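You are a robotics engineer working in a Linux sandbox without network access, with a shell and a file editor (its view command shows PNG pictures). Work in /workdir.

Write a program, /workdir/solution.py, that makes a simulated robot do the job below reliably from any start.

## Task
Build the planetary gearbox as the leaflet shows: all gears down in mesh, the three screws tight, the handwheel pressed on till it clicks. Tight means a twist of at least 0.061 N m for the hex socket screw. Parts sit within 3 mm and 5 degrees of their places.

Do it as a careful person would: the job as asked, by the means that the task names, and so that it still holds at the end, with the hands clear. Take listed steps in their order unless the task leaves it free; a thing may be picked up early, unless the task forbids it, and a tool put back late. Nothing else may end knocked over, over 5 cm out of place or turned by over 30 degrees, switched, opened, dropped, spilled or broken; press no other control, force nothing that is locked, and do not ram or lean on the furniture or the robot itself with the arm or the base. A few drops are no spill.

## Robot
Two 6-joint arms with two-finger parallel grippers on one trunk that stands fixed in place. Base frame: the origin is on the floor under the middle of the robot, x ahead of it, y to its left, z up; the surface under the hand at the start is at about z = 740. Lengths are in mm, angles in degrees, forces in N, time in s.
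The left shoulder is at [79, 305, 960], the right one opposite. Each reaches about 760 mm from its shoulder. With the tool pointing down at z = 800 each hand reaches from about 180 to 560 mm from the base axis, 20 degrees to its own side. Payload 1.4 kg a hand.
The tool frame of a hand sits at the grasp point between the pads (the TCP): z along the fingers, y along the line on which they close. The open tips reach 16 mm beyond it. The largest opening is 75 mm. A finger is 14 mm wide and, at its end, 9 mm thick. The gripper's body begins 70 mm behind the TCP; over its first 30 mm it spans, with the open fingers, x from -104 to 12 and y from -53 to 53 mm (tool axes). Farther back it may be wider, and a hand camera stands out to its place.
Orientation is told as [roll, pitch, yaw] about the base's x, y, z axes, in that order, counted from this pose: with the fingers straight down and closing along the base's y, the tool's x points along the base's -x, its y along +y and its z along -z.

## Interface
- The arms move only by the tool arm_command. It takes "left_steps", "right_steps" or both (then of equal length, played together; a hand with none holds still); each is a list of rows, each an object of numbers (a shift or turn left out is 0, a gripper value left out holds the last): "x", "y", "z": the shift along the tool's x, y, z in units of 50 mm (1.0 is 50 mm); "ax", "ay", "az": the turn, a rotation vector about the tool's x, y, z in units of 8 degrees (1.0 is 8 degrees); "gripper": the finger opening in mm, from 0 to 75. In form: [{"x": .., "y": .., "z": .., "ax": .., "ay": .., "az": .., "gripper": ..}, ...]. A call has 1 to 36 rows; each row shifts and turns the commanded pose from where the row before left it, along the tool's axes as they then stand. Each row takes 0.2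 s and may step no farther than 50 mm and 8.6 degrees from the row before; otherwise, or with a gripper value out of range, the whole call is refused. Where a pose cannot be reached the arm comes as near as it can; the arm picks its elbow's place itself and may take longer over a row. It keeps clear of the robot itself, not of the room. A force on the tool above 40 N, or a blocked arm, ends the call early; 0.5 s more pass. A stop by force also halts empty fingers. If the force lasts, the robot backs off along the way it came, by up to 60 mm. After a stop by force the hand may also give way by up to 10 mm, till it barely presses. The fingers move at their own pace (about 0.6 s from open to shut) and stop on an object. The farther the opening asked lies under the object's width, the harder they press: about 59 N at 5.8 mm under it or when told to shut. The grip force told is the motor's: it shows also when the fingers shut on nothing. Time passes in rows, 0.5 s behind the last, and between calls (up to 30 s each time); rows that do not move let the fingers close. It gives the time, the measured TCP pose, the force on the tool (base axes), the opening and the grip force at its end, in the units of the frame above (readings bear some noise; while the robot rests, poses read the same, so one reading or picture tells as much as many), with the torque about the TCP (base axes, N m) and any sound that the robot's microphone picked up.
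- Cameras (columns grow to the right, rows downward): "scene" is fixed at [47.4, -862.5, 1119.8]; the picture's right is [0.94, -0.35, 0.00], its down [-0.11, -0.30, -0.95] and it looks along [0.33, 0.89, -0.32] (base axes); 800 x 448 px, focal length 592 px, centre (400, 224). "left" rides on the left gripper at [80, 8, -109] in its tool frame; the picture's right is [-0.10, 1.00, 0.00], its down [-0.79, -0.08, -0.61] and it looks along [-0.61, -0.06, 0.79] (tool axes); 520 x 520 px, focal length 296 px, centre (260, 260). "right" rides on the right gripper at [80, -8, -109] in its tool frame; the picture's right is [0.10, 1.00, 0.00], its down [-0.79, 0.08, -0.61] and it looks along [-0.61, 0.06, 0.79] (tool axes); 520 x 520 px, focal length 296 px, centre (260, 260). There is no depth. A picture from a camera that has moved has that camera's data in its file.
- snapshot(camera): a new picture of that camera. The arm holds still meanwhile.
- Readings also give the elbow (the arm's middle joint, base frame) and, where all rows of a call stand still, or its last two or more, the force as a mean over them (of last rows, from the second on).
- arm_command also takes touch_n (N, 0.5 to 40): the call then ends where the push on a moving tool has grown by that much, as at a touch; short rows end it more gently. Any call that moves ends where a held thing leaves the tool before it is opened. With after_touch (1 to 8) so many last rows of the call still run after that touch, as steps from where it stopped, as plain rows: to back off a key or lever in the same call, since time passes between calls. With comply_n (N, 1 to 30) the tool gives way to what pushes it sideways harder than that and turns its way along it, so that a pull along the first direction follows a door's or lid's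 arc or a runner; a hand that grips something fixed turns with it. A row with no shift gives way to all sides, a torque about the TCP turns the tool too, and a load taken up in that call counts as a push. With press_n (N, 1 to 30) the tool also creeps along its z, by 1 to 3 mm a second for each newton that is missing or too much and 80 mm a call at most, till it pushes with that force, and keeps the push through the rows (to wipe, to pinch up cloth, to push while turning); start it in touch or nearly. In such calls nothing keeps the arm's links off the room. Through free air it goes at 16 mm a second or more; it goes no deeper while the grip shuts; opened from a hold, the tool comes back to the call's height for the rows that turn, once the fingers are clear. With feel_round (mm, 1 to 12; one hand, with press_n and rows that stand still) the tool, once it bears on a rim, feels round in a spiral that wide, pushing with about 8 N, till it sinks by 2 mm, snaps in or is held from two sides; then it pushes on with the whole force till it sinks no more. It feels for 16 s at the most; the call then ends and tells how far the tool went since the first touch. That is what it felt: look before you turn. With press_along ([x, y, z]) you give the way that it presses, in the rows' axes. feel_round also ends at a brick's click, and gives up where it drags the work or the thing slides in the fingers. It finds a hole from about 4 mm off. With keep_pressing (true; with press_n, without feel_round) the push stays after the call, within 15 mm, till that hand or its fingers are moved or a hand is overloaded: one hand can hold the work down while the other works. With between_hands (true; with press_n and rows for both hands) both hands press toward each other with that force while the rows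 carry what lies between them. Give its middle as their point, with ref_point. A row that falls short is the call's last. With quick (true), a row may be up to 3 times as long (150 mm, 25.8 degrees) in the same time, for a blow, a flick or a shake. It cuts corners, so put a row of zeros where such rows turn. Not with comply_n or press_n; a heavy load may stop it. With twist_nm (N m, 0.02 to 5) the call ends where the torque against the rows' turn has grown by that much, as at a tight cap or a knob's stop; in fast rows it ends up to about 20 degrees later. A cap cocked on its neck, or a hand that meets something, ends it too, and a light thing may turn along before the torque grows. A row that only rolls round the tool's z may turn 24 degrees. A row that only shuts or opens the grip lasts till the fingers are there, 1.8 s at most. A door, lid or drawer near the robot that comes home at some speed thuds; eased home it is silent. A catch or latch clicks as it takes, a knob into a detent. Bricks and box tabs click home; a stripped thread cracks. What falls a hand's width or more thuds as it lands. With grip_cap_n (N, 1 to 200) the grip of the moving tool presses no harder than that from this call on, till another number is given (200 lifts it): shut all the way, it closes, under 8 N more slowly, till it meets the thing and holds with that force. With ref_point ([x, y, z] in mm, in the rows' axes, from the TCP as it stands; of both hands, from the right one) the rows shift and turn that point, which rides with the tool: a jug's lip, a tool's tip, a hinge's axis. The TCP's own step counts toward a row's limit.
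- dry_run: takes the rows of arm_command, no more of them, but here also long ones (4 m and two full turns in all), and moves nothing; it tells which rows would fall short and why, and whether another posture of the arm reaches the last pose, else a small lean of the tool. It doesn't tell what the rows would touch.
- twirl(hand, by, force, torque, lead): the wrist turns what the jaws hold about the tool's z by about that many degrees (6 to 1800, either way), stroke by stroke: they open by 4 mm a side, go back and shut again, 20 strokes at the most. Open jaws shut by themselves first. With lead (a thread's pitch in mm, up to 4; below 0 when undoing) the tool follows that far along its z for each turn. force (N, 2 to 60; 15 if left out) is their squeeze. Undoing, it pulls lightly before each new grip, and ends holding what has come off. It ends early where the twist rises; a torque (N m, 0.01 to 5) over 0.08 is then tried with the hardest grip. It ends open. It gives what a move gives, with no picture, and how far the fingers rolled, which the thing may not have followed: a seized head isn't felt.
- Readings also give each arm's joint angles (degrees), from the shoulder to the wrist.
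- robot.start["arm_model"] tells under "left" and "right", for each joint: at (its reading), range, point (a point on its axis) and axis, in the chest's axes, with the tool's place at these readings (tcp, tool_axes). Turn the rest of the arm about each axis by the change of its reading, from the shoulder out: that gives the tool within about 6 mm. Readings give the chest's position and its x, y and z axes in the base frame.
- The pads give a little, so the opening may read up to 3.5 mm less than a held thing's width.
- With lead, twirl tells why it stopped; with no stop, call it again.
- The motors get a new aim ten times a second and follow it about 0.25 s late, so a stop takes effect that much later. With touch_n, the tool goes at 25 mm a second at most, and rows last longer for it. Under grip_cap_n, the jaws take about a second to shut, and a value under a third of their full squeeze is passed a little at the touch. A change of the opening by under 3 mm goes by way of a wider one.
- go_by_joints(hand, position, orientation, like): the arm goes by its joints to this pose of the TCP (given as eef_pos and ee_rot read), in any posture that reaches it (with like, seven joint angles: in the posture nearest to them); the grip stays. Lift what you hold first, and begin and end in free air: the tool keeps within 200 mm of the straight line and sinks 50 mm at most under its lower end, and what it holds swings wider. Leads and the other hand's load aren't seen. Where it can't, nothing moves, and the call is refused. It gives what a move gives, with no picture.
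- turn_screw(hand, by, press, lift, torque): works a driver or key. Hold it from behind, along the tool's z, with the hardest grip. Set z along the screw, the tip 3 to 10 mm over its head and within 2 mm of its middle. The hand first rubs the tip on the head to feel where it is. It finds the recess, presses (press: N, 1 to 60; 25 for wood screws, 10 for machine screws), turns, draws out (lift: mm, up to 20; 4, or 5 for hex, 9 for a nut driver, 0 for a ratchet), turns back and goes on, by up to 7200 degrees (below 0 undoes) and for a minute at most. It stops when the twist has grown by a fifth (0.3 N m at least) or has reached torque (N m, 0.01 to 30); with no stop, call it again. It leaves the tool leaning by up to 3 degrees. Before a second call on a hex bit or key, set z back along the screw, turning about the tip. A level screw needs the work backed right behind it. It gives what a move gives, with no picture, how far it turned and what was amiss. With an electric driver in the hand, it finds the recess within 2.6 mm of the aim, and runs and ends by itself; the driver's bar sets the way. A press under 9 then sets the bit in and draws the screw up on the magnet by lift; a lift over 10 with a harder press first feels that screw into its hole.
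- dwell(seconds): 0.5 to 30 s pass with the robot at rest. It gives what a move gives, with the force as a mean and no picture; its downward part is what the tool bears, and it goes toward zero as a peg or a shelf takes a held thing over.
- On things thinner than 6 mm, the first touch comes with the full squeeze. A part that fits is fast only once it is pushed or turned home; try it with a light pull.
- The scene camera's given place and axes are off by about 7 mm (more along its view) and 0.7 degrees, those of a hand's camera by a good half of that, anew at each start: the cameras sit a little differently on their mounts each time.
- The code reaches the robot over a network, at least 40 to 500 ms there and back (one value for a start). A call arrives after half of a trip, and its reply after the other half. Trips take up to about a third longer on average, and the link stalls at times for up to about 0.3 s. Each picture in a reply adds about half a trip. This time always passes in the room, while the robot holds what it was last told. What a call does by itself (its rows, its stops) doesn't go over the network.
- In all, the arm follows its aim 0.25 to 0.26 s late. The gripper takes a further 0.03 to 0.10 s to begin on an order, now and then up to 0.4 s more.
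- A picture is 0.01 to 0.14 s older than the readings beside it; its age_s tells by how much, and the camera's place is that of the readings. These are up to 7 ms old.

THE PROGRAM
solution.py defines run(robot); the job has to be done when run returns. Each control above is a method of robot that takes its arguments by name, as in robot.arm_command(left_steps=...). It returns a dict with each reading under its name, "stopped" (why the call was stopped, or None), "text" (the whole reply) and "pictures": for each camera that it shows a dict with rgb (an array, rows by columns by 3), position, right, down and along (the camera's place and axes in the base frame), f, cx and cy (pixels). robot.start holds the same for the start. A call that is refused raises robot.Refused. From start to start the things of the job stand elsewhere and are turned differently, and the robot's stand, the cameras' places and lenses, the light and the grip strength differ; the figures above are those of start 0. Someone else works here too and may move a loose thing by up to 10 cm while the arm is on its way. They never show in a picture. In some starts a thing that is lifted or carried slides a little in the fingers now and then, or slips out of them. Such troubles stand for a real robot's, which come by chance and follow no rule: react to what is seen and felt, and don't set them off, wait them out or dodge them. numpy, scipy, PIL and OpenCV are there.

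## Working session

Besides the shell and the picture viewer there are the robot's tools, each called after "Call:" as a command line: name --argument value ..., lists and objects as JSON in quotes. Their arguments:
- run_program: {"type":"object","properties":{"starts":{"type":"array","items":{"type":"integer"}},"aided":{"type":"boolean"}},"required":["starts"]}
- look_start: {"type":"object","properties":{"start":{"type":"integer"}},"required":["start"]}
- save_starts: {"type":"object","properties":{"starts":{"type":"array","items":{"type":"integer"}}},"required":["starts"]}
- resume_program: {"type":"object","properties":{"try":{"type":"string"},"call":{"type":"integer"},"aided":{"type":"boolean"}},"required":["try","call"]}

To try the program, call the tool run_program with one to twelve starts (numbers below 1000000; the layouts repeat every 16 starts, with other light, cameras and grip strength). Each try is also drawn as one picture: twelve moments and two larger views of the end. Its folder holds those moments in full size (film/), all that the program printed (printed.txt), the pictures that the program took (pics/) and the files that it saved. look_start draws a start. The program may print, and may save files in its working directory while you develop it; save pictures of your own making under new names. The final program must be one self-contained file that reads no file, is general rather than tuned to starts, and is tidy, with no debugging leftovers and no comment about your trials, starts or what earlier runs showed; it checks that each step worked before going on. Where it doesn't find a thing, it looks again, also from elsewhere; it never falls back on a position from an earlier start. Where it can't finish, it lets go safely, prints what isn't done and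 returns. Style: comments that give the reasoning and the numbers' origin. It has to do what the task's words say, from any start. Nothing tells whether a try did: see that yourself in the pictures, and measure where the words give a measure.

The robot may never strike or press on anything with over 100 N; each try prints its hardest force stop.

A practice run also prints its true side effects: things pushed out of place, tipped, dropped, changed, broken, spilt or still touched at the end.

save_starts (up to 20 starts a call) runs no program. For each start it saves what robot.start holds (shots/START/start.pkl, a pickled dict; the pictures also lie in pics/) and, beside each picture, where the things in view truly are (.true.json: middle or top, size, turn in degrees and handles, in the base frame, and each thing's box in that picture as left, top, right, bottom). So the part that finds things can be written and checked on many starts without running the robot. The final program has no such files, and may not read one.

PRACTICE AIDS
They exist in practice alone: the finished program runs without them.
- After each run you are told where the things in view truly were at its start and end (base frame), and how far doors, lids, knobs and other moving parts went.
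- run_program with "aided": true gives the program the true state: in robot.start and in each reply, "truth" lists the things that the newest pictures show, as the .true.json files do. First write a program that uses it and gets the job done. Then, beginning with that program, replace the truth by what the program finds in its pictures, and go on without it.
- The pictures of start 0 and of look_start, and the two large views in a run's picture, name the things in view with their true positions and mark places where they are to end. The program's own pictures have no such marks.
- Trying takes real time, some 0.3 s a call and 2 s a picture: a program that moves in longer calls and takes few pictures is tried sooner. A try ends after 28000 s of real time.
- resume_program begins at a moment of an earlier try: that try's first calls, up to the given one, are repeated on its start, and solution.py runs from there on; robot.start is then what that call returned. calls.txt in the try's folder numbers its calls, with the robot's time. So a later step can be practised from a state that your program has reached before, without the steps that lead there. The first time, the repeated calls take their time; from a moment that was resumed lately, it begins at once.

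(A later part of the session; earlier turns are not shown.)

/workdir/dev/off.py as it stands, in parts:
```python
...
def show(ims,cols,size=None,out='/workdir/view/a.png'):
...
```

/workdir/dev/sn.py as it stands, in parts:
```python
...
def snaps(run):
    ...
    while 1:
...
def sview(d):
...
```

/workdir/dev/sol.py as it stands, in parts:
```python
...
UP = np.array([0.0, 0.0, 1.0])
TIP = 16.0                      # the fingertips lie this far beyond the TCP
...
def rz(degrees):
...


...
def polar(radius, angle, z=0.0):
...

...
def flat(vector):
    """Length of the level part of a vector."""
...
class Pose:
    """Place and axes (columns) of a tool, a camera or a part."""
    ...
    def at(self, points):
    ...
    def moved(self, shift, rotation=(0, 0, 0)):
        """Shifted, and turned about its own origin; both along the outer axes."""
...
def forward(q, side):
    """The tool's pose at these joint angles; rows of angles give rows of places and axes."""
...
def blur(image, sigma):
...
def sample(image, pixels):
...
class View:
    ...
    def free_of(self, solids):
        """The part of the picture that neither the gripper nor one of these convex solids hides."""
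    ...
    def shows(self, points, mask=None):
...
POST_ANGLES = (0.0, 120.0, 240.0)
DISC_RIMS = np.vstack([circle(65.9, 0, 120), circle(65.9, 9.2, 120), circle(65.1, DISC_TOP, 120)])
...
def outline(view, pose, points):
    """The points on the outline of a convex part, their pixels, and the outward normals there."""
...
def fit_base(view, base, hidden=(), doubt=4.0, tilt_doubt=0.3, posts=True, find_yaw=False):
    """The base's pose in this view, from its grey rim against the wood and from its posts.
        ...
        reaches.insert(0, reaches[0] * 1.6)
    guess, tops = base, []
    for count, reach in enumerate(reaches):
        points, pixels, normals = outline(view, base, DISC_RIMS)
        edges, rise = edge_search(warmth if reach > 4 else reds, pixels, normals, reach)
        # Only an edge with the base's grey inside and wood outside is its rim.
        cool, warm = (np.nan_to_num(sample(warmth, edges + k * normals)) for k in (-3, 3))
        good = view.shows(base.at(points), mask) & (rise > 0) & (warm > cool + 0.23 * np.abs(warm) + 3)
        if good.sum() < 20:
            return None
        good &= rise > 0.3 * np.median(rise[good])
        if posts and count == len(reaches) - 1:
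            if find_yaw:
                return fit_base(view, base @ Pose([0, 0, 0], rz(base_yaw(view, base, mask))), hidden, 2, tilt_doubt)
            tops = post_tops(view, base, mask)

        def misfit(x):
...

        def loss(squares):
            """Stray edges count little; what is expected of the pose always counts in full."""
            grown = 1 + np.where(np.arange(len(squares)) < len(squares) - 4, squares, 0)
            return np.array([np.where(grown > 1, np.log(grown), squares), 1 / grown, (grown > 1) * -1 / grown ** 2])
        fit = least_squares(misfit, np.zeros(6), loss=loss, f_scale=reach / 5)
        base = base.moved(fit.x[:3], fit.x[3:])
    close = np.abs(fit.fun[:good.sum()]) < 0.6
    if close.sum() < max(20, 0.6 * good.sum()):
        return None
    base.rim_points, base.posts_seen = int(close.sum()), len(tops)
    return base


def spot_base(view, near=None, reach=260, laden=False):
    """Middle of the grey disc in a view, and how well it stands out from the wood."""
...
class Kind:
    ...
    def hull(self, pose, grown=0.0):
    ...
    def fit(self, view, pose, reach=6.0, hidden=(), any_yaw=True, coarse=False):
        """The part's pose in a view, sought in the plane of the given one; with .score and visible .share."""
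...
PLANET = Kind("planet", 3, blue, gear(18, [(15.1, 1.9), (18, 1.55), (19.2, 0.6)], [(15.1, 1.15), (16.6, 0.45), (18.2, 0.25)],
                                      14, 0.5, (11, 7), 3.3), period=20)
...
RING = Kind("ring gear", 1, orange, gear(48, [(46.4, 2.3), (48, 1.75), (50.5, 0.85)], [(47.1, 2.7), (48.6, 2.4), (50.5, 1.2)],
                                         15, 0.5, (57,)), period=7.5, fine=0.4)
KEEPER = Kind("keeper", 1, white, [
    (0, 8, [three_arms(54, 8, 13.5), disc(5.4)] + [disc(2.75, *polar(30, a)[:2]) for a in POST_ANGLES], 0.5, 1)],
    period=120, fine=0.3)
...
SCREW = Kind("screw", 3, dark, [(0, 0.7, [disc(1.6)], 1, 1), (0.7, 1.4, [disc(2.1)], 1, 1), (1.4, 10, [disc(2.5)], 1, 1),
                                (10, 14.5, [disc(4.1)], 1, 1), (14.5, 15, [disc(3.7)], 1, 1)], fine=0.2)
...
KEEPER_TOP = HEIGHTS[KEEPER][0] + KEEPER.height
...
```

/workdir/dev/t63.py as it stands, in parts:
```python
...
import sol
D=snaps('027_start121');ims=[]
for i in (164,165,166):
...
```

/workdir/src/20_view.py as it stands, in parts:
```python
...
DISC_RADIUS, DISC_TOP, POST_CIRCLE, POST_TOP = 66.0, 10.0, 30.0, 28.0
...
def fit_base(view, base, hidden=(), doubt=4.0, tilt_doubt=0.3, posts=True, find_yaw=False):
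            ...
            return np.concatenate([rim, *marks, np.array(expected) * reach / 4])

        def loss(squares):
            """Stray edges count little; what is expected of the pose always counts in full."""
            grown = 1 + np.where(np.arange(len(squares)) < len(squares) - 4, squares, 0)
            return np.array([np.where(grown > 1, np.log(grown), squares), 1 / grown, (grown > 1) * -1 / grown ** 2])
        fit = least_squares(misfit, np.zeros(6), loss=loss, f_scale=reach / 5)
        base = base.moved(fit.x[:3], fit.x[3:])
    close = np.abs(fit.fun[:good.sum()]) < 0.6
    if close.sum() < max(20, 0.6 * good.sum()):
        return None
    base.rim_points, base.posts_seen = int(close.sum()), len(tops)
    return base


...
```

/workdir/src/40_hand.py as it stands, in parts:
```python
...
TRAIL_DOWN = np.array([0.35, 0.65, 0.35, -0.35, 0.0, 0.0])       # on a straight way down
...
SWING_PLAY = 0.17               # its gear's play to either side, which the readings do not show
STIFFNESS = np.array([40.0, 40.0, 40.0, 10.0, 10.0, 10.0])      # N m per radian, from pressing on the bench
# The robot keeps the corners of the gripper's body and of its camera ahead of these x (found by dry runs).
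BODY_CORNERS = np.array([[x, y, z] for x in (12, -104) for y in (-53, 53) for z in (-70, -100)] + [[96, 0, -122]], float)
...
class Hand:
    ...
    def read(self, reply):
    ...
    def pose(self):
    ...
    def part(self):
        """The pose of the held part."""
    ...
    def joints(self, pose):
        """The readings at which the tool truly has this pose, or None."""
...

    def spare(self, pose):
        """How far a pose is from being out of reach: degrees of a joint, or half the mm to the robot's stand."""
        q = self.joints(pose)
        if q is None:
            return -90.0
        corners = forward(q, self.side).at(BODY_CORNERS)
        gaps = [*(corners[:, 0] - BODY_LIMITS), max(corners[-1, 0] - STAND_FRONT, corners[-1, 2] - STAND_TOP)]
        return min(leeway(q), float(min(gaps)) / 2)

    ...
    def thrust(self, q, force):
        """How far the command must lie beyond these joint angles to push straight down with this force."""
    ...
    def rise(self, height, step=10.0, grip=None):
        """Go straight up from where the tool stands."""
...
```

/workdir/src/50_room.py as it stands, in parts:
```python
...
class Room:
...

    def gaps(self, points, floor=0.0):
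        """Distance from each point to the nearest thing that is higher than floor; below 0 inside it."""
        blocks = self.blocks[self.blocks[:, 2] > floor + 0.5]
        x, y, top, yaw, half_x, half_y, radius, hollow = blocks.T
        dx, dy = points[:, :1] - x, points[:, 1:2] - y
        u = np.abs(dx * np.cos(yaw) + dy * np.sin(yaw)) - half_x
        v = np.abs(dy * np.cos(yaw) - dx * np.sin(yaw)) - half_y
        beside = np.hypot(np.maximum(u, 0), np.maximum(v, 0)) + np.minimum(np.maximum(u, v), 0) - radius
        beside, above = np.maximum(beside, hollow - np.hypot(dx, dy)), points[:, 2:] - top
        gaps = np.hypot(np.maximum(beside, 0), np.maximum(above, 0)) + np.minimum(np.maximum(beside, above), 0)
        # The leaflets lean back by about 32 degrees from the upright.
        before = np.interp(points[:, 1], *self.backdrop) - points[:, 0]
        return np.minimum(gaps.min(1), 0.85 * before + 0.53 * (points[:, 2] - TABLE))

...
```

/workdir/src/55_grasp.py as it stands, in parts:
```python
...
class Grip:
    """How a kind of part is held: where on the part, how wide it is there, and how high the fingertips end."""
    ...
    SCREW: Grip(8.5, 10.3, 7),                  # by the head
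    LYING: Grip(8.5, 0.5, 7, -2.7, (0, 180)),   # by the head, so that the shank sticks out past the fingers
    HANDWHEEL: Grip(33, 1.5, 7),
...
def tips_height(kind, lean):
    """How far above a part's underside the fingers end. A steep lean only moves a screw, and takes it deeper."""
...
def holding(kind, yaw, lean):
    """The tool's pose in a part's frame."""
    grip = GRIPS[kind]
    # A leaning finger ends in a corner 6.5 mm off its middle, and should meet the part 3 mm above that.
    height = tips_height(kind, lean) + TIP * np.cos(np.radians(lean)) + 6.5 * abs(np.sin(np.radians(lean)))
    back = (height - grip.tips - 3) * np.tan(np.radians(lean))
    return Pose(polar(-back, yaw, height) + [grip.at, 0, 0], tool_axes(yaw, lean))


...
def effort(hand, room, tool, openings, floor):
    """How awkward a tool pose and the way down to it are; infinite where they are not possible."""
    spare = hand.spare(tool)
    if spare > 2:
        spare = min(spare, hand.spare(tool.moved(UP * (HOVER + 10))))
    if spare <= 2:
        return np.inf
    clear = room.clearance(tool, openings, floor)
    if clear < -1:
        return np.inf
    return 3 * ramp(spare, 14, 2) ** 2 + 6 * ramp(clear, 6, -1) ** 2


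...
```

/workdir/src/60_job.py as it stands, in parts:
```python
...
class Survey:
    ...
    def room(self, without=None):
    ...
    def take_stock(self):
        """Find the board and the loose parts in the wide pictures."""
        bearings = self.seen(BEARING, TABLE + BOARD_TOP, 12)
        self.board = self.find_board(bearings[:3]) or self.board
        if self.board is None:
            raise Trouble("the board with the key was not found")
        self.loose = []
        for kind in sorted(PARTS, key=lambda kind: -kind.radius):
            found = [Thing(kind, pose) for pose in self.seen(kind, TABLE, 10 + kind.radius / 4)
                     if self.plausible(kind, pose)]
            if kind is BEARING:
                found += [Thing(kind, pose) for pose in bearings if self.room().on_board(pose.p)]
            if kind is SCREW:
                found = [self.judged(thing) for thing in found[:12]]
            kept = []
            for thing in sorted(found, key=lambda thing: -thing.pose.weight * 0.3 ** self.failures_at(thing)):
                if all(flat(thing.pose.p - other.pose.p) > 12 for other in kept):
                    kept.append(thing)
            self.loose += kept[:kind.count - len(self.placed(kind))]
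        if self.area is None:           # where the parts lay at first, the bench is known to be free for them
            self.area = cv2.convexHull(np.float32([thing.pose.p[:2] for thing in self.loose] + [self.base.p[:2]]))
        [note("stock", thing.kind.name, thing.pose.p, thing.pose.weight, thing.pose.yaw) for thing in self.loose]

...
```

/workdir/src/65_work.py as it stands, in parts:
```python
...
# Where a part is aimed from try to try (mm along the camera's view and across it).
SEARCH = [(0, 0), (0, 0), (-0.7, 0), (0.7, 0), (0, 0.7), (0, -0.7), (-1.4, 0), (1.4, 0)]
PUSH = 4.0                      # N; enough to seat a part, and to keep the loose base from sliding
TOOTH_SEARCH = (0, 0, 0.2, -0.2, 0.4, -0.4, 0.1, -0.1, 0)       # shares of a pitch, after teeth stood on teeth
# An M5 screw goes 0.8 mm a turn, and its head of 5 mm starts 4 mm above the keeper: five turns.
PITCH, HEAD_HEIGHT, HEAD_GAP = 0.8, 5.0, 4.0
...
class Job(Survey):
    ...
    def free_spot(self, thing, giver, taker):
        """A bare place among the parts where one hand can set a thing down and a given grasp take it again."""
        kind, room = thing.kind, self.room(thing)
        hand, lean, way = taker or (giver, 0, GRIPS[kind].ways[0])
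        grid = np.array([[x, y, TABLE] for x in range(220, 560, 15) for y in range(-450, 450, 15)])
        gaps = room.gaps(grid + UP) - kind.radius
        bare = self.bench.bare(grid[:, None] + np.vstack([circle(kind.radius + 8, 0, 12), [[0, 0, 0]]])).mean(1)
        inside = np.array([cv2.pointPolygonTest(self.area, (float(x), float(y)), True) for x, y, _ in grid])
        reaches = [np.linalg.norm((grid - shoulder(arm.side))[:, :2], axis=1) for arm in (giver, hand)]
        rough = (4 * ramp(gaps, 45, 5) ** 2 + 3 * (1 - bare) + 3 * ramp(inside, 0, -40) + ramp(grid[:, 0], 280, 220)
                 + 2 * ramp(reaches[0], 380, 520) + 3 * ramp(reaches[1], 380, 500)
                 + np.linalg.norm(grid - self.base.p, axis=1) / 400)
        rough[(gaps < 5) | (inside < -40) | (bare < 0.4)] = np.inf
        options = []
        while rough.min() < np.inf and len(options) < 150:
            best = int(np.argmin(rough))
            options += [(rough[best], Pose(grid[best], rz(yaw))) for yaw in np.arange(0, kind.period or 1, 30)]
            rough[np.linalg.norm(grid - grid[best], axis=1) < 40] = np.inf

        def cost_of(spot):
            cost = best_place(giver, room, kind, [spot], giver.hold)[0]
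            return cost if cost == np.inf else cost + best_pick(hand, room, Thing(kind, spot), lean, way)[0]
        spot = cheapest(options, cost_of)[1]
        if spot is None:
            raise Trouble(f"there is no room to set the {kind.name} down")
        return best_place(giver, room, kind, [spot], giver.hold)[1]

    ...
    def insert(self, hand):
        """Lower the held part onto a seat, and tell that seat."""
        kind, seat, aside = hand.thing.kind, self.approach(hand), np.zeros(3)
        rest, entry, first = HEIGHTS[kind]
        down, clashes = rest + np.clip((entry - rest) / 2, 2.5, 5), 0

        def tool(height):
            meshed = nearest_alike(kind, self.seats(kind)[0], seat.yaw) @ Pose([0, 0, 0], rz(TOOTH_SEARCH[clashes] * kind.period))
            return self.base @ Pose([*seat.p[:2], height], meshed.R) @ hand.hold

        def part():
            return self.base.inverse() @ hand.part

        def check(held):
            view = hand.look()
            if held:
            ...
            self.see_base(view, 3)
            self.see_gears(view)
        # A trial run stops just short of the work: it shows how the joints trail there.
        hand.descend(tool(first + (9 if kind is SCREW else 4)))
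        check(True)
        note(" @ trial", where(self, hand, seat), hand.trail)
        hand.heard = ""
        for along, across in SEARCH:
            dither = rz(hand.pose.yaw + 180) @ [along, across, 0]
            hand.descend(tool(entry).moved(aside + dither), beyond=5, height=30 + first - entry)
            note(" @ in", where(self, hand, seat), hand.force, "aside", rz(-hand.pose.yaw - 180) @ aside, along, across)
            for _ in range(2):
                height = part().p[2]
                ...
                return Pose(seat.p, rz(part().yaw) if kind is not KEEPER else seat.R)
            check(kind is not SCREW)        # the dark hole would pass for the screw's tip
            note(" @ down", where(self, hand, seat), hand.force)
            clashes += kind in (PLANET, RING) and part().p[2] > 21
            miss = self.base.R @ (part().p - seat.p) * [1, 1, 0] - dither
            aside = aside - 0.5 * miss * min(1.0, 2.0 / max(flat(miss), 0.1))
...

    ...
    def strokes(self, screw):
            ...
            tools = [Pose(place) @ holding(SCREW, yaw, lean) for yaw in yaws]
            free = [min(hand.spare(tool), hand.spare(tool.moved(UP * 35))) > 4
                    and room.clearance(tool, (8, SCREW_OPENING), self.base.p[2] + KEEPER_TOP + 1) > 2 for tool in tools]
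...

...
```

View /workdir/view/a.png

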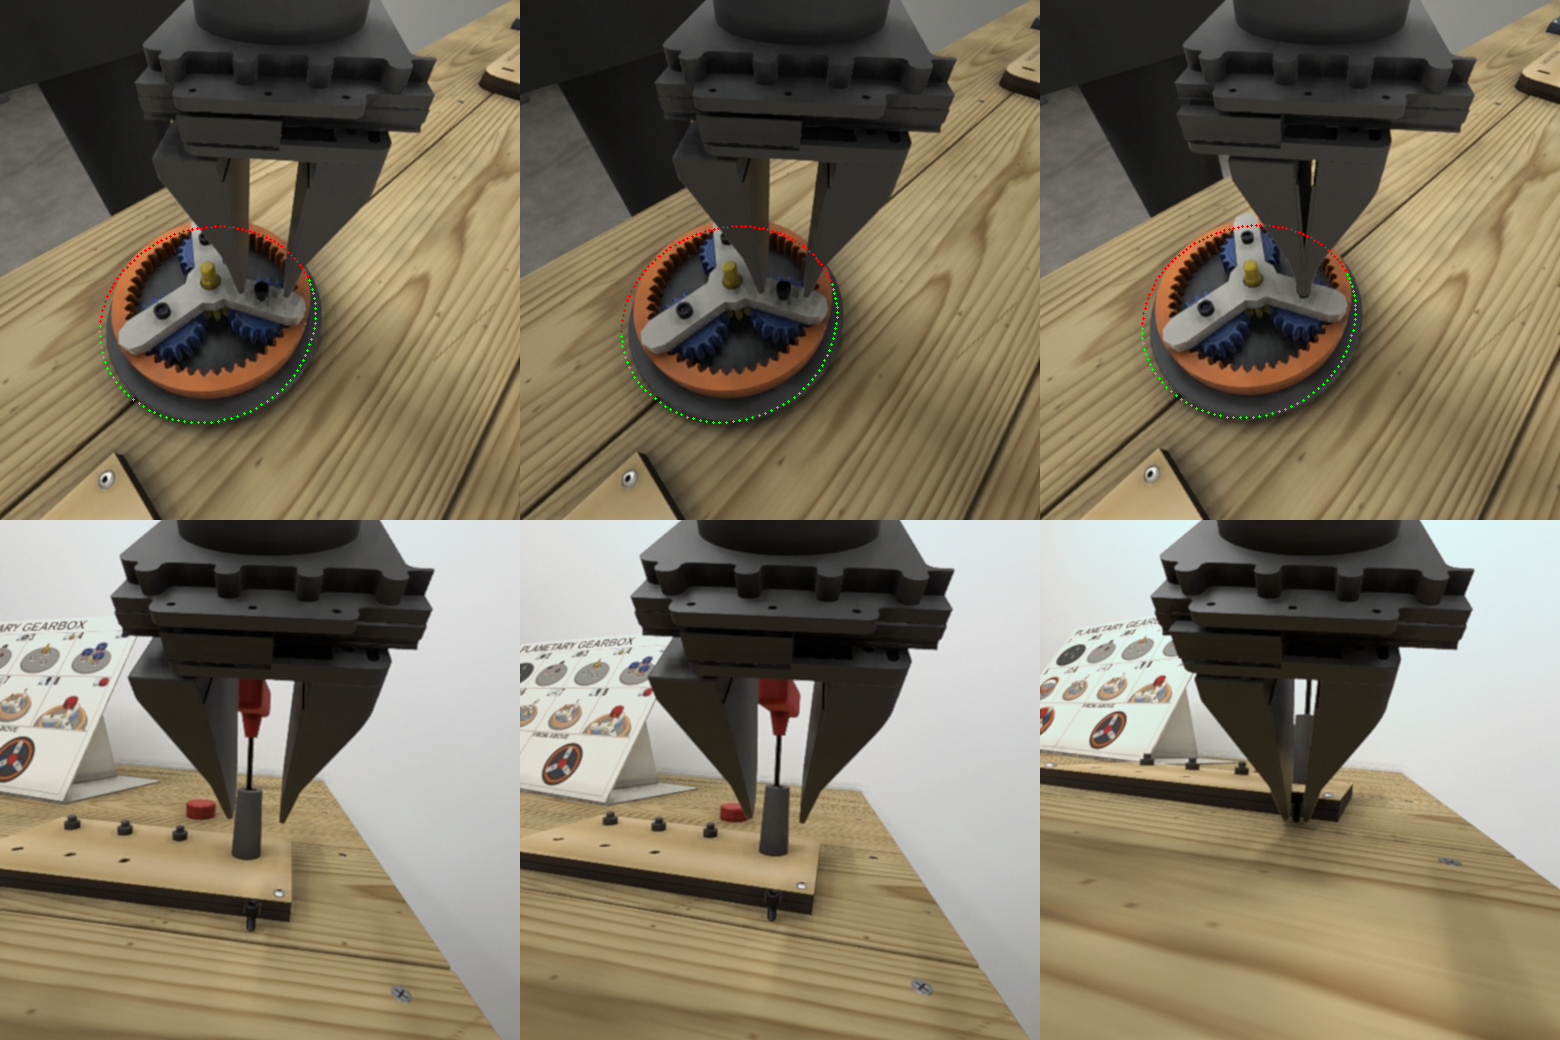

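```bash
cd /workdir/dev; cat > t64.py <<'E'
from sn import *
import sol,inspect
src=inspect.getsource(sol.fit_base).replace('        if good.sum() < 20:','        print("reach",round(reach,1),"shown",view.shows(base.at(points), mask).sum(),"good",good.sum())\n        if good.sum() < 20:').replace('    if close.sum() <','    print("close",close.sum(),good.sum(),np.round(fit.fun[:good.sum()],1),base.p)\n    if close.sum() <')
exec(src,sol.__dict__)
D=snaps('027_start121')
for i in (164,165,166):
    v=sview(D[i]);p=Pose(*D[i]['pose'])
    pl,sc=spot_base(v,p.p,60,True)
    b=min((Pose(p.at(-polar(30,a,KEEPER_TOP-10)),p.R) for a in POST_ANGLES),key=lambda b:flat(b.p-pl));print(i,b.p)
    sol.fit_base(v,b,[RING.hull(b@Pose([0,0,10]),1.5),KEEPER.hull(b@Pose([0,0,26.5]),1.5)],5,posts=False)
E
python3 t64.py; cat t20.py
```

```text
164 [ 434.35 -151.18  738.87]
reach 8.2 shown 62 good 62
reach 5.1 shown 65 good 65
reach 3.2 shown 65 good 64
reach 2 shown 63 good 63
reach 2 shown 63 good 63
close 38 62 [ 0.1 -0.3 -0.   0.2 -0.  -0.3  0.2  0.8 -0.4 -0.   0.1 -0.1  0.4 -0.3  0.  -1.5  0.   0.1  0.3  0.7 -2.1 -1.5 -0.7 -1.  -2.  -1.5 -1.2  1.   1.6 -0.6  2.5  1.7 -1.5 -2.5 -1.6  1.   0.5  1.9  1.6
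  0.1  2.5  0.1 -0.5 -1.   0.9  0.3  0.4 -0.1 -0.6 -1.7 -0.1 -0.2 -0.2 -0.   0.1  0.4  0.  -0.3  0.2  0.1  0.   0. ] [ 434.51 -152.    739.58]
165 [ 434.58 -152.01  739.48]
reach 8.2 shown 64 good 64
reach 5.1 shown 64 good 64
reach 3.2 shown 64 good 64
reach 2 shown 63 good 63
reach 2 shown 62 good 62
close 36 62 [-0.6  0.3 -0.5 -0.4  0.4 -0.1  0.2  0.2  0.3  0.3  0.   0.3 -0.5 -2.  -1.5 -0.1  0.1  0.  -1.1 -0.1  0.6 -0.1 -1.5  1.7 -0.4 -1.2 -2.5 -2.5  1.4 -1.6  1.  -0.9 -2.5 -0.1  1.5 -0.1  0.7  1.5  1.2
  0.7 -2.5 -2.5  2.5  0.3 -0.3  1.1 -2.5 -1.3  0.2 -1.8  0.3  0.1 -0.4 -0.4  0.   0.2 -0.1 -0.2  0.4 -0.1 -0.1  0.1] [ 434.89 -151.66  739.16]
166 [ 435.94 -152.88  739.03]
reach 8.2 shown 62 good 62
reach 5.1 shown 61 good 61
reach 3.2 shown 61 good 61
reach 2 shown 61 good 61
reach 2 shown 61 good 61
close 36 61 [ 0.1  0.3 -0.  -0.   0.4 -0.3  0.   0.2  0.1 -0.1 -0.3  0.  -1.1 -0.8 -0.8 -0.3 -1.2  0.8  1.4 -0.2 -2.  -1.5  0.7  0.1  0.6  1.7  0.7  0.1  0.1 -0.3 -2.7 -2.7 -2.  -0.8  1.1  1.2  0.8  1.2  0.7
 -0.2  0.5  0.7 -0.2  0.1  1.1 -1.7 -2.4 -0.4 -2.2 -0.3 -0.6 -0.2 -0.2 -0.1 -0.   0.1  0.1  0.3  0.4 -0.2  0.1] [ 434.58 -151.69  739.12]
from ev import *
import io,contextlib
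from multiprocessing import Pool
def f(run):
    cv2.setNumThreads(1);out=[run]
    sol.note=lambda *a:out.append(' '.join(f'{x:.1f}' if isinstance(x,float) else str(x.round()[:2]) if isinstance(x,np.ndarray) else str(x) for x in a[1:9])) if a[0]=='==' and (a[3]=='relay' and abs(a[5])>21 or a[6]>2.5 or a[7]>2.5 or 'lying' in a[1]) else 0
    job=refined(run);job.take_stock();job.area=cv2.convexHull(np.float32([t.pose.p[:2] for t in job.loose]+[job.base.p[:2]]))
    def pick(hand,thing,lean,way):
        hand.thing=thing;hand.hold=holding(thing.kind,way,lean);return True
    def put(hand,taker=None): spot=job.free_spot(hand.thing,hand,taker);hand.thing.pose=spot;hand.thing=None
    job.pick=pick;job.put_down=put
    for kind in PARTS:
      for _ in range(kind.count):
        t=time.time();things=[t for t in job.loose if t.kind is kind or (t.kind,kind)==(LYING,SCREW)]
        if not things: out.append('NONE '+kind.name);continue
        th=min(things,key=lambda t:flat(t.pose.p-job.base.p))
        try: hand=job.fetch(th);seat=job.base.inverse()@job.best_seat(hand,job.room(th),th.kind,hand.hold)[1];hand.thing=None
        except Trouble as e: out.append('TROUBLE '+str(e));seat=job.seats(kind)[0]
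        job.loose.remove(th);job.built.append(th);th.pose=seat;th.kind=kind
        if time.time()-t>4: out.append(f'cpu {time.time()-t:.0f}')
      if kind is SCREW:
        for s in job.placed(SCREW):
            try:
                h,lean,y=job.strokes(s)
                if len(y)<22: out.append(f'strokes {h.name} {lean} {len(y)*7}')
            except Trouble as e: out.append('TROUBLE '+str(e))
    return '\n    '.join(out)
if __name__=='__main__':
    for o in Pool(2,maxtasksperchild=1).imap(f,sys.argv[1:] or RUNS): print(o,flush=True)
```

```bash
cd /workdir/dev; cat > t65.py <<'E'
from sn import *
import sol
D=snaps('027_start121');v=sview(D[165]);b=Pose([434.6,-151.8,739.3],Pose(*D[165]['pose']).R)
pts,px,n=outline(v,b,DISC_RIMS);g=v.shows(b.at(pts),v.free_of([RING.hull(b@Pose([0,0,10]),1.5)]));px,n=px[g],n[g]
st=np.arange(-9,9.1,0.5);ims=[]
r,gr,bl=np.moveaxis(v.rgb,-1,0)
for im in (r,blur(r-0.8*bl,0.6),blur((r+6)/(bl+6),0.6),np.log(r+6)):
    P=sample(im,px[:,None]+n[:,None]*st[:,None]).T;P=(P-P.min())/(np.percentile(P,85)-P.min())*255
    ims.append(cv2.resize(np.clip(P,0,255).astype(np.uint8),(640,296),interpolation=cv2.INTER_NEAREST))
show(ims,2)
E
python3 t65.py
```

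```text
(no output)
```

View /workdir/view/a.png

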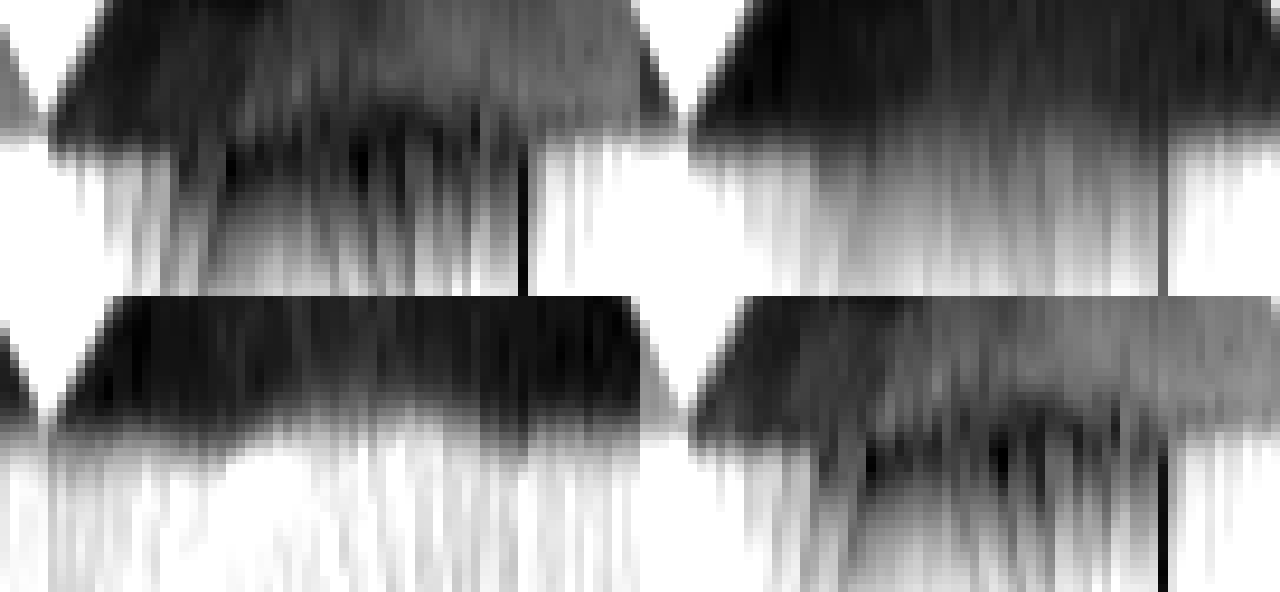

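```bash
cd /workdir; cp -r src src_027; python3 - <<'E'
def sub(f,*pairs):
    s=open('src/'+f).read()
    for a,b in pairs:
        assert s.count(a)==1,(f,a,s.count(a));s=s.replace(a,b)
    open('src/'+f,'w').write(s)
sub('20_view.py',('''    close = np.abs(fit.fun[:good.sum()]) < 0.6
    if close.sum() < max(20, 0.6 * good.sum()):
''','''    close = np.abs(fit.fun[:good.sum()]) < 0.6
    if close.sum() < 20 or np.average(close, weights=rise[good]) < 0.55:        # edges in shadow are faint and stray
'''))
sub('40_hand.py',('''    def spare(self, pose):
        """How far a pose is from being out of reach: degrees of a joint, or half the mm to the robot's stand."""
        q = self.joints(pose)
        if q is None:
            return -90.0
        corners = forward(q, self.side).at(BODY_CORNERS)
''','''    def spare(self, pose, push=0.0):
        """How far a pose is from being out of reach: degrees of a joint, or half the mm to the robot's stand.

        The robot judges the commanded pose, which lies well beyond the true one while the hand pushes down.
        """
        q = self.joints(pose)
        if q is None:
            return -90.0
        pushing = push and pose.p[0] < 330
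        corners = forward(q + TRAIL_DOWN + self.thrust(q, push) if pushing else q, self.side).at(BODY_CORNERS)
'''),
('''STIFFNESS = np''','''PUSH = 4.0                      # N; enough to seat a part, and to keep the loose base from sliding
STIFFNESS = np'''))
sub('50_room.py',('''    def gaps(self, points, floor=0.0):
        """Distance from each point to the nearest thing that is higher than floor; below 0 inside it."""
        blocks = self.blocks[self.blocks[:, 2] > floor + 0.5]
        x, y, top, yaw, half_x, half_y, radius, hollow = blocks.T
''','''    def gaps(self, points, floor=0.0, filled=False):
        """Distance from each point to the nearest thing that is higher than floor; below 0 inside it."""
        blocks = self.blocks[self.blocks[:, 2] > floor + 0.5]
        x, y, top, yaw, half_x, half_y, radius, hollow = blocks.T
        hollow = hollow - 1e3 * filled
'''))
sub('55_grasp.py',('''    # A leaning finger ends in a corner 6.5 mm off its middle, and should meet the part 3 mm above that.
    height = tips_height(kind, lean) + TIP * np.cos(np.radians(lean)) + 6.5 * abs(np.sin(np.radians(lean)))
    back = (height - grip.tips - 3) * np.tan(np.radians(lean))
''','''    # A leaning finger ends in a corner 6.5 mm off its middle; it should meet the part 3 mm from its end, or higher.
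    height = tips_height(kind, lean) + TIP * np.cos(np.radians(lean)) + 6.5 * abs(np.sin(np.radians(lean)))
    back = min(TIP - 3, (height - grip.tips - 2) / np.cos(np.radians(lean))) * np.sin(np.radians(lean))
'''),
('Grip(8.5, 0.5, 7, -2.7, (0, 180))','Grip(8.5, 0.5, 7, -3.7, (0, 180))'),
('''    spare = hand.spare(tool)
    if spare > 2:
''','''    spare = hand.spare(tool, PUSH)
    if spare > 2:
'''))
sub('60_job.py',('0.3 ** self.failures_at','0.4 ** self.failures_at'))
sub('65_work.py',('''PUSH = 4.0                      # N; enough to seat a part, and to keep the loose base from sliding
TOOTH_SEARCH = (0, 0, 0.2, -0.2, 0.4, -0.4, 0.1, -0.1, 0)       # shares of a pitch, after teeth stood on teeth
''','''TOOTH_SEARCH = (0, 0, 0, 0.25, 0, -0.25, 0.5, 0, 0.25, -0.25, 0.5, 0)       # shares of a pitch, after teeth met teeth
'''),
('SEARCH = [(0, 0), (0, 0), (-0.7, 0), (0.7, 0), (0, 0.7), (0, -0.7), (-1.4, 0), (1.4, 0)]',
 'SEARCH = [(0, 0), (-0.4, 0), (0, -0.4), (-0.8, 0), (0.7, 0), (0, 0.7), (-1.4, 0), (0, -0.8), (1.4, 0), (-2.1, 0), (0, 0)]'),
('''        gaps = room.gaps(grid + UP) - kind.radius''','''        gaps = room.gaps(grid + UP, filled=True) - kind.radius'''),
('''            free = [min(hand.spare(tool), hand''','''            free = [min(hand.spare(tool, PUSH), hand'''),
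('''        down, clashes = rest + np.clip((entry - rest) / 2, 2.5, 5), 0
''','''        down, clashes = rest + np.clip((entry - rest) / 2, 2.5, 5), 0
        # A planet that comes down too near the sun lands on it, so it is better off a little too far out.
        outward, away = seat.p * [1, 1, 0] / POST_CIRCLE * (kind is PLANET), 0.4
'''),
('''            dither = rz(hand.pose.yaw + 180) @ [along, across, 0]
''','''            dither = rz(hand.pose.yaw + 180) @ [along * (kind is not PLANET), across, 0] + self.base.R @ outward * away
'''),
('''            check(kind is not SCREW)        # the dark hole would pass for the screw's tip
''','''            level, clash = self.base.p[2], kind in (PLANET, RING) and part().p[2] > 20.5
            check(kind is not SCREW)        # the dark hole would pass for the screw's tip
            self.base = self.base.moved(UP * (level - self.base.p[2]))      # the arm bends while it pushes
'''),
('''            clashes += kind in (PLANET, RING) and part().p[2] > 21
''','''            clashes += clash
            away = (away + 1.0 if away < 3 else 0.0) if clash else max(away - 0.7, -1.5)
'''),
('"aside", rz(-hand.pose.yaw - 180) @ aside, along, across)','"aside", rz(-hand.pose.yaw - 180) @ aside, along, across, away)'),
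)
E
grep -n "def pick" -A48 src/65_work.py | head -5
```

```text
75:    def pick(self, hand, thing, lean, way):
76-        """Take a loose part; False if it turns out to lie otherwise than the grasp needs."""
77-        kind, grip, hold = thing.kind, GRIPS[thing.kind], holding(thing.kind, way, lean)
78-        over, tips = (thing.pose @ hold).moved(UP * HOVER), tips_height(kind, lean)
79-        footing = self.room().footing(over, grip.opening)
```

```bash
cd /workdir; wc -l src/*.py; cat dev/build.sh; sed -n 1,260p src/65_work.py
```

```text
   162 src/10_head.py
   344 src/20_view.py
   338 src/30_parts.py
   247 src/40_hand.py
   125 src/50_room.py
   159 src/55_grasp.py
   245 src/60_job.py
   564 src/65_work.py
  2184 total
#!/bin/bash
# build.sh [extra files...]  -> solution.py ; dev/sol.py is the importable library
cd /workdir; cat src/*.py > dev/sol.py; cat src/*.py "$@" > solution.py; python3 -m pyflakes solution.py 2>/dev/null; python3 -c "import ast;ast.parse(open('solution.py').read())"
cat dev/dbg.py | sed 's/open("log.txt", "a")/__import__("sys").stdout/' >> dev/sol.py


# ---------------------------------------------------------------- the job
# Heights of a part's underside in the base's frame: at rest, where it has to find its seat's mouth,
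# and where it first meets anything. They were read from the arm when parts touched there.
HEIGHTS = {
    BEARING: (10.7, 28.0, 28.0),        # on a collar; the post
    SUN: (10.7, 21.0, 21.0),            # on a collar; the pin
    PLANET: (10.9, 17.7, 28.0),         # on its bearing; that bearing's rim; the post
    RING: (10.0, 22.0, 25.0),           # on the disc; the planets' teeth
    KEEPER: (26.5, 28.0, 48.7),         # the posts sink 1.5 mm into it; the sun's shaft
    SCREW: (28.5, 34.5, 34.5),          # on the mouth of a post's thread; the keeper
    HANDWHEEL: (39.0, 48.7, 48.7),      # clicked home; the sun's shaft
}
KEEPER_TOP = HEIGHTS[KEEPER][0] + KEEPER.height
# Where a part is aimed from try to try (mm along the camera's view and across it).
SEARCH = [(0, 0), (-0.4, 0), (0, -0.4), (-0.8, 0), (0.7, 0), (0, 0.7), (-1.4, 0), (0, -0.8), (1.4, 0), (-2.1, 0), (0, 0)]
TOOTH_SEARCH = (0, 0, 0, 0.25, 0, -0.25, 0.5, 0, 0.25, -0.25, 0.5, 0)       # shares of a pitch, after teeth met teeth
# An M5 screw goes 0.8 mm a turn, and its head of 5 mm starts 4 mm above the keeper: five turns.
PITCH, HEAD_HEIGHT, HEAD_GAP = 0.8, 5.0, 4.0
HEAD_GRIP = 2.0                 # the tips end this far under the felt top, which lies 0.6 mm too low
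SCREW_OPENING, SCREW_SQUEEZE = 20.0, 3.0        # openings round the head; the second gives 30 to 50 N
TIGHT = 0.09                    # N m beyond the wrist's friction: the task's 0.061 with room for the reading's noise


class Job(Survey):
    mesh = 0.0                  # the turn, in the base's frame, at which a planet meshes

    # ------------------------------------------------------------ moving parts

    def travel(self, hand, goal, opening=None):
        """Bring a hand to a pose over the bench, with the other one out of its way."""
        for other in self.hands:
            if other is not hand and flat(other.pose.p - self.parking(other).p) > 40:
                self.park(other)
        hand.trail = TRAIL_DOWN
        load = None if hand.thing is None else hand.thing.kind.hull(hand.hold.inverse())
        way = clear_way(hand, self.room(hand.thing), goal, round(max(hand.opening, opening or 0)), load)
        hand.go(way[0], step=20)
        hand.go(way[1], step=35, grip=opening)
        hand.go(goal, step=20)

    def refind(self, hand, thing, reach, any_yaw=False):
        """Take a picture and correct a loose thing's pose, unless the key is in the way."""
        if self.room().hides((hand.pose @ hand.mount).p, thing.pose):
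            return
        view = hand.look()
        hidden = self.dark_solids(thing) if thing.kind.tint is dark else [self.handle()]
        pose = thing.kind.fit(view, thing.pose, reach, hidden, any_yaw)
        if any_yaw and thing.kind.tint is dark:         # a screw may have fallen over
            kind, judged = judge_screw([view], pose, hidden, thing.kind)
            if kind is not thing.kind:
                thing.kind, pose = kind, kind.fit(view, judged, 2, hidden, any_yaw=False)
        note(" refind", thing.kind.name, pose.p - thing.pose.p, wrap(pose.yaw - thing.pose.yaw), pose.score, pose.share)
        snap(view, "find", thing.kind, pose)
        if pose.score < 0.55 or pose.share < 0.3:
            raise Trouble(f"the {thing.kind.name} is not where it was")
        thing.pose = nearest_alike(thing.kind, pose, thing.pose.yaw)
        if thing.kind is BEARING and self.room().on_board(thing.pose.p):
            self.see_pegs(view, thing, hidden + [BEARING.hull(thing.pose, 1)])

    def see_pegs(self, view, thing, hidden):
        """A bearing on the board may lie flat, sit on a peg or lean on a peg's shoulder."""
        board = BOARD.match(view, view.tinted(dark), view.free_of(hidden).astype(np.float32), self.board, 5, 1.0, [-1, 0, 1])
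        if board.score > 0.45:
            self.board = board
        pegs = self.board.at([[*peg, 0] for peg in PEGS])
        top = view.locate(view.project(thing.pose.at([0, 0, BEARING.height])), TABLE + PEG_SHOULDER + BEARING.height)
        if thing.pose.p[2] < TABLE + BOARD_TOP + 3 and min(map(flat, top - pegs)) < 6:
            thing.pose = Pose(top - UP * BEARING.height, thing.pose.R)
        # Lying flat, its middle is at least 17 mm from a peg's.
        thing.askew = 6 < min(map(flat, thing.pose.p - pegs)) < 16.5
        note(" pegs", min(map(flat, thing.pose.p - pegs)), thing.askew, board.score)

    def pick(self, hand, thing, lean, way):
        """Take a loose part; False if it turns out to lie otherwise than the grasp needs."""
        kind, grip, hold = thing.kind, GRIPS[thing.kind], holding(thing.kind, way, lean)
        over, tips = (thing.pose @ hold).moved(UP * HOVER), tips_height(kind, lean)
        footing = self.room().footing(over, grip.opening)
        lookout = viewpoint(hand, self.room(), thing.pose, over, grip.opening)
        self.travel(hand, lookout, grip.opening)
        # From behind its head, a lying screw does not show where it points.
        self.refind(hand, thing, 15, any_yaw=kind is not LYING or lean <= BUILDING_LEAN)
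        if thing.kind is not kind:
            return False
        if np.linalg.norm(lookout.p - over.p) + abs(wrap(lookout.yaw - over.yaw)) > 1:
            self.travel(hand, (thing.pose @ hold).moved(UP * HOVER))
        above = thing.pose.p[2] - TABLE - footing
        for _ in range(3):
            # The open tips touch the ground beside the part: that tells its height better than any picture.
            touch = (thing.pose @ hold).moved(-UP * (above + tips))
            hand.descend(touch, beyond=7, height=HOVER - 5)
            error = hand.pose.p[2] - touch.p[2]
            note(" touch", hand.pose.p - touch.p, turn_vector(hand.pose.R @ touch.R.T), hand.force)
            if abs(error) < 6:
                thing.pose = thing.pose.moved(UP * error)
            self.refind(hand, thing, 6 + lean / 7)
            if abs(error) < 6:
                break
        else:
            raise Trouble("something lies beside the " + kind.name)
        for _ in range(3):
            off = rz(-hand.pose.yaw) @ (hand.pose.p - (thing.pose @ hold).p)
            note(" at grasp", off)
            if abs(off[0]) < 2 and abs(off[1]) < min(grip.width / 6, 2.5) and abs(off[2]) < 2.2 + tips * (tips < 2):
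                break
            hand.descend(thing.pose @ hold, height=30)
        if hand.touching:
            hand.ease()
        hand.set_grip(0)
        note(" shut", hand.opening, hand.reply[hand.name + "_finger_force"], ((thing.pose @ hold).inverse() @ hand.pose).p)
        hand.thing, hand.hold, hand.first_hold = thing, thing.pose.inverse() @ hand.pose, None
        self.see_held(hand.look(), 8)
        self.draw_clear(hand)
        hand.rise(35)
        return True

    def draw_clear(self, hand):
        """A standing screw topples at a touch, so a part beside one is drawn away before it is lifted."""
        thing = hand.thing
        rim = thing.pose.at([[*point, 1.0] for layer in thing.kind.layers for point in along_line(layer[2][0], 4)])
        if all(min(map(flat, rim - other.pose.p)) > 10 for other in self.loose if other.kind is SCREW and other is not thing):
            return
        room = self.room(thing)
        shift = max(circle(8, 0, 16), key=lambda shift: room.gaps(rim + shift).min())
        note(" draw clear", shift, room.gaps(rim).min(), room.gaps(rim + shift).min())
        hand.follow([hand.pose.moved(shift * share) for share in np.linspace(0.2, 1, 5)], 0)

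    def see_held(self, view, reach=6):
        """Correct the held part's place in the fingers."""
        hand = view.hand
        kind, before = hand.thing.kind, view.tool @ hand.hold.inverse()
        if not hand.holds():
            raise Trouble(f"the {kind.name} is not in the fingers")
        pose = kind.fit(view, before, reach, [self.handle()], any_yaw=False)
        snap(view, "held", kind, pose)
        note(" held", (view.tool.inverse() @ pose).p, rz(-view.tool.yaw - 180) @ (pose.p - before.p), wrap(pose.yaw - before.yaw), pose.score, pose.share, hand.opening)
        if pose.score < 0.55 or pose.share < 0.3:
            return
        if hand.first_hold is not None:
            # A part that seems to have come toward the camera has slid down: it lies farther along the line of sight.
            first = view.tool @ hand.first_hold.inverse()
            sight = pose.at([0, 0, kind.middle]) - view.camera.p
            sight /= -sight[2]
            pose = pose.moved(sight * (pose.p[2] - first.p[2]))
            slid = (first.p - pose.p)[:2] @ sight[:2] / (flat(sight) ** 2 + 0.03)
            note("  SLID", slid) if slid > 1.8 else 0
            pose = pose.moved(sight * slid * (slid > 1.8))
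        hand.hold = pose.inverse() @ view.tool
        hand.first_hold = hand.first_hold or hand.hold

    def let_go(self, hand):
        hand.ease()
        hand.set_grip(GRIPS[hand.thing.kind].width + 7)
        hand.thing = hand.hold = None
        hand.rise(50)

    def put_down(self, hand, taker=None):
        """Set the held part on a free place of the bench; taker is the grasp that is to take it from there."""
        thing = hand.thing
        spot = self.free_spot(thing, hand, taker)
        self.travel(hand, (spot @ hand.hold).moved(UP * 35))
        self.see_held(hand.look())
        hand.descend(spot @ hand.hold, beyond=7)
        note(" put down", spot.p, hand.part.p - spot.p, hand.force)
        thing.pose, thing.askew = Pose([*hand.part.p[:2], TABLE], rz(hand.part.yaw)), False
        self.let_go(hand)
        if thing.kind is LYING:         # it may have rolled
            self.refind(hand, thing, 15, any_yaw=True)

    # ------------------------------------------------------------ planning

    def seats(self, kind):
        """Where a part of this kind may go next, in the base's frame; gears are turned so that they mesh."""
        # The ring turns 18/48 as far as a planet; a planet's tooth on its post's line meets a gap of the ring.
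        axes = rz({PLANET: self.mesh, RING: self.mesh * 18 / 48}.get(kind, 0))
        rest = HEIGHTS[kind][0]
        places = [UP * rest] if kind.count == 1 else [polar(POST_CIRCLE, angle, rest) for angle in POST_ANGLES]
        return [Pose(place, axes) for place in places
                if all(flat(thing.pose.p - place) > 10 for thing in self.placed(kind))]

    def best_seat(self, hand, room, kind, hold):
        if kind is LYING:
            kind, hold = SCREW, STOOD_UP.inverse() @ hold
        seats = [self.base @ seat for seat in self.seats(kind)]
        return best_place(hand, room, kind, seats, hold, self.base.p[2] + HEIGHTS[kind][0])

    def free_spot(self, thing, giver, taker):
        """A bare place among the parts where one hand can set a thing down and a given grasp take it again."""
        kind, room = thing.kind, self.room(thing)
        hand, lean, way = taker or (giver, 0, GRIPS[kind].ways[0])
        grid = np.array([[x, y, TABLE] for x in range(220, 560, 15) for y in range(-450, 450, 15)])
        gaps = room.gaps(grid + UP, filled=True) - kind.radius
        bare = self.bench.bare(grid[:, None] + np.vstack([circle(kind.radius + 8, 0, 12), [[0, 0, 0]]])).mean(1)
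        inside = np.array([cv2.pointPolygonTest(self.area, (float(x), float(y)), True) for x, y, _ in grid])
        reaches = [np.linalg.norm((grid - shoulder(arm.side))[:, :2], axis=1) for arm in (giver, hand)]
        rough = (4 * ramp(gaps, 45, 5) ** 2 + 3 * (1 - bare) + 3 * ramp(inside, 0, -40) + ramp(grid[:, 0], 280, 220)
                 + 2 * ramp(reaches[0], 380, 520) + 3 * ramp(reaches[1], 380, 500)
                 + np.linalg.norm(grid - self.base.p, axis=1) / 400)
        rough[(gaps < 5) | (inside < -40) | (bare < 0.4)] = np.inf
        options = []
        while rough.min() < np.inf and len(options) < 150:
            best = int(np.argmin(rough))
            options += [(rough[best], Pose(grid[best], rz(yaw))) for yaw in np.arange(0, kind.period or 1, 30)]
            rough[np.linalg.norm(grid - grid[best], axis=1) < 40] = np.inf

        def cost_of(spot):
            cost = best_place(giver, room, kind, [spot], giver.hold)[0]
            return cost if cost == np.inf else cost + best_pick(hand, room, Thing(kind, spot), lean, way)[0]
        spot = cheapest(options, cost_of)[1]
        if spot is None:
            raise Trouble(f"there is no room to set the {kind.name} down")
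        return best_place(giver, room, kind, [spot], giver.hold)[1]

    def plan(self, thing, relays):
        """The grasp (hand, lean, way) to take a part with, and the one that takes it over, if any.

        Where no grasp suits both its place and its seat, it is first set down where one does.
        """
        kind, room = thing.kind, self.room(thing)
        grasps = list(product(self.hands, LEANS, GRIPS[kind].ways))
        if kind is LYING:
            fitting = [(((lean - 45) / 4) ** 2, (hand, lean, way)) for hand, lean, way in grasps if lean >= LYING_LEAN and not way]
        else:
            fitting = [((lean / 10) ** 2, (hand, lean, way)) for hand, lean, way in grasps if abs(lean) <= BUILDING_LEAN]

        @lru_cache(maxsize=None)
        def placing(hand, lean, way):
            return self.best_seat(hand, room, kind, holding(kind, way, lean))[0]

        @lru_cache(maxsize=None)
        def picking(hand, lean, way):
            return best_pick(hand, room, thing, lean, way)
        onto, taker = cheapest(fitting, lambda grasp: placing(*grasp))
        if taker is None:
            raise Trouble(f"no hand reaches the seat of the {kind.name}")
        direct, grasp = cheapest(fitting, lambda grasp: picking(*grasp)[0] + placing(*grasp))
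        lift, giver = cheapest([((grasp[1] / 25) ** 2, grasp) for grasp in grasps], lambda grasp: picking(*grasp)[0])
        if giver is None:
            raise Trouble(f"no hand can take the {kind.name}")
        relay = direct > lift + onto + 3 * (1 + relays)
        grasp = giver if relay else grasp
        note("==", kind.name, thing.pose.p, "relay" if relay else "direct", grasp[0].name, grasp[1], picking(*grasp)[0], onto, direct, lift, "t", max(hand.reply["time_s"] for hand in self.hands))
        thing.pose = picking(*grasp)[1]
        return grasp, taker if relay else None

    def fetch(self, thing):
        """Take a loose part so that it can be built in; tells the hand."""
        for relays in range(5):
            (hand, lean, way), taker = self.plan(thing, relays)
            self.failed_picks.append(thing.pose.p)
            picked = self.pick(hand, thing, lean, way)
            self.failed_picks.pop()
            if picked and taker is None and not thing.askew:
                return hand
            if picked:
                self.put_down(hand, taker)
        raise Trouble(f"the {thing.kind.name} could not be brought to its seat")

    # ------------------------------------------------------------ building
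```

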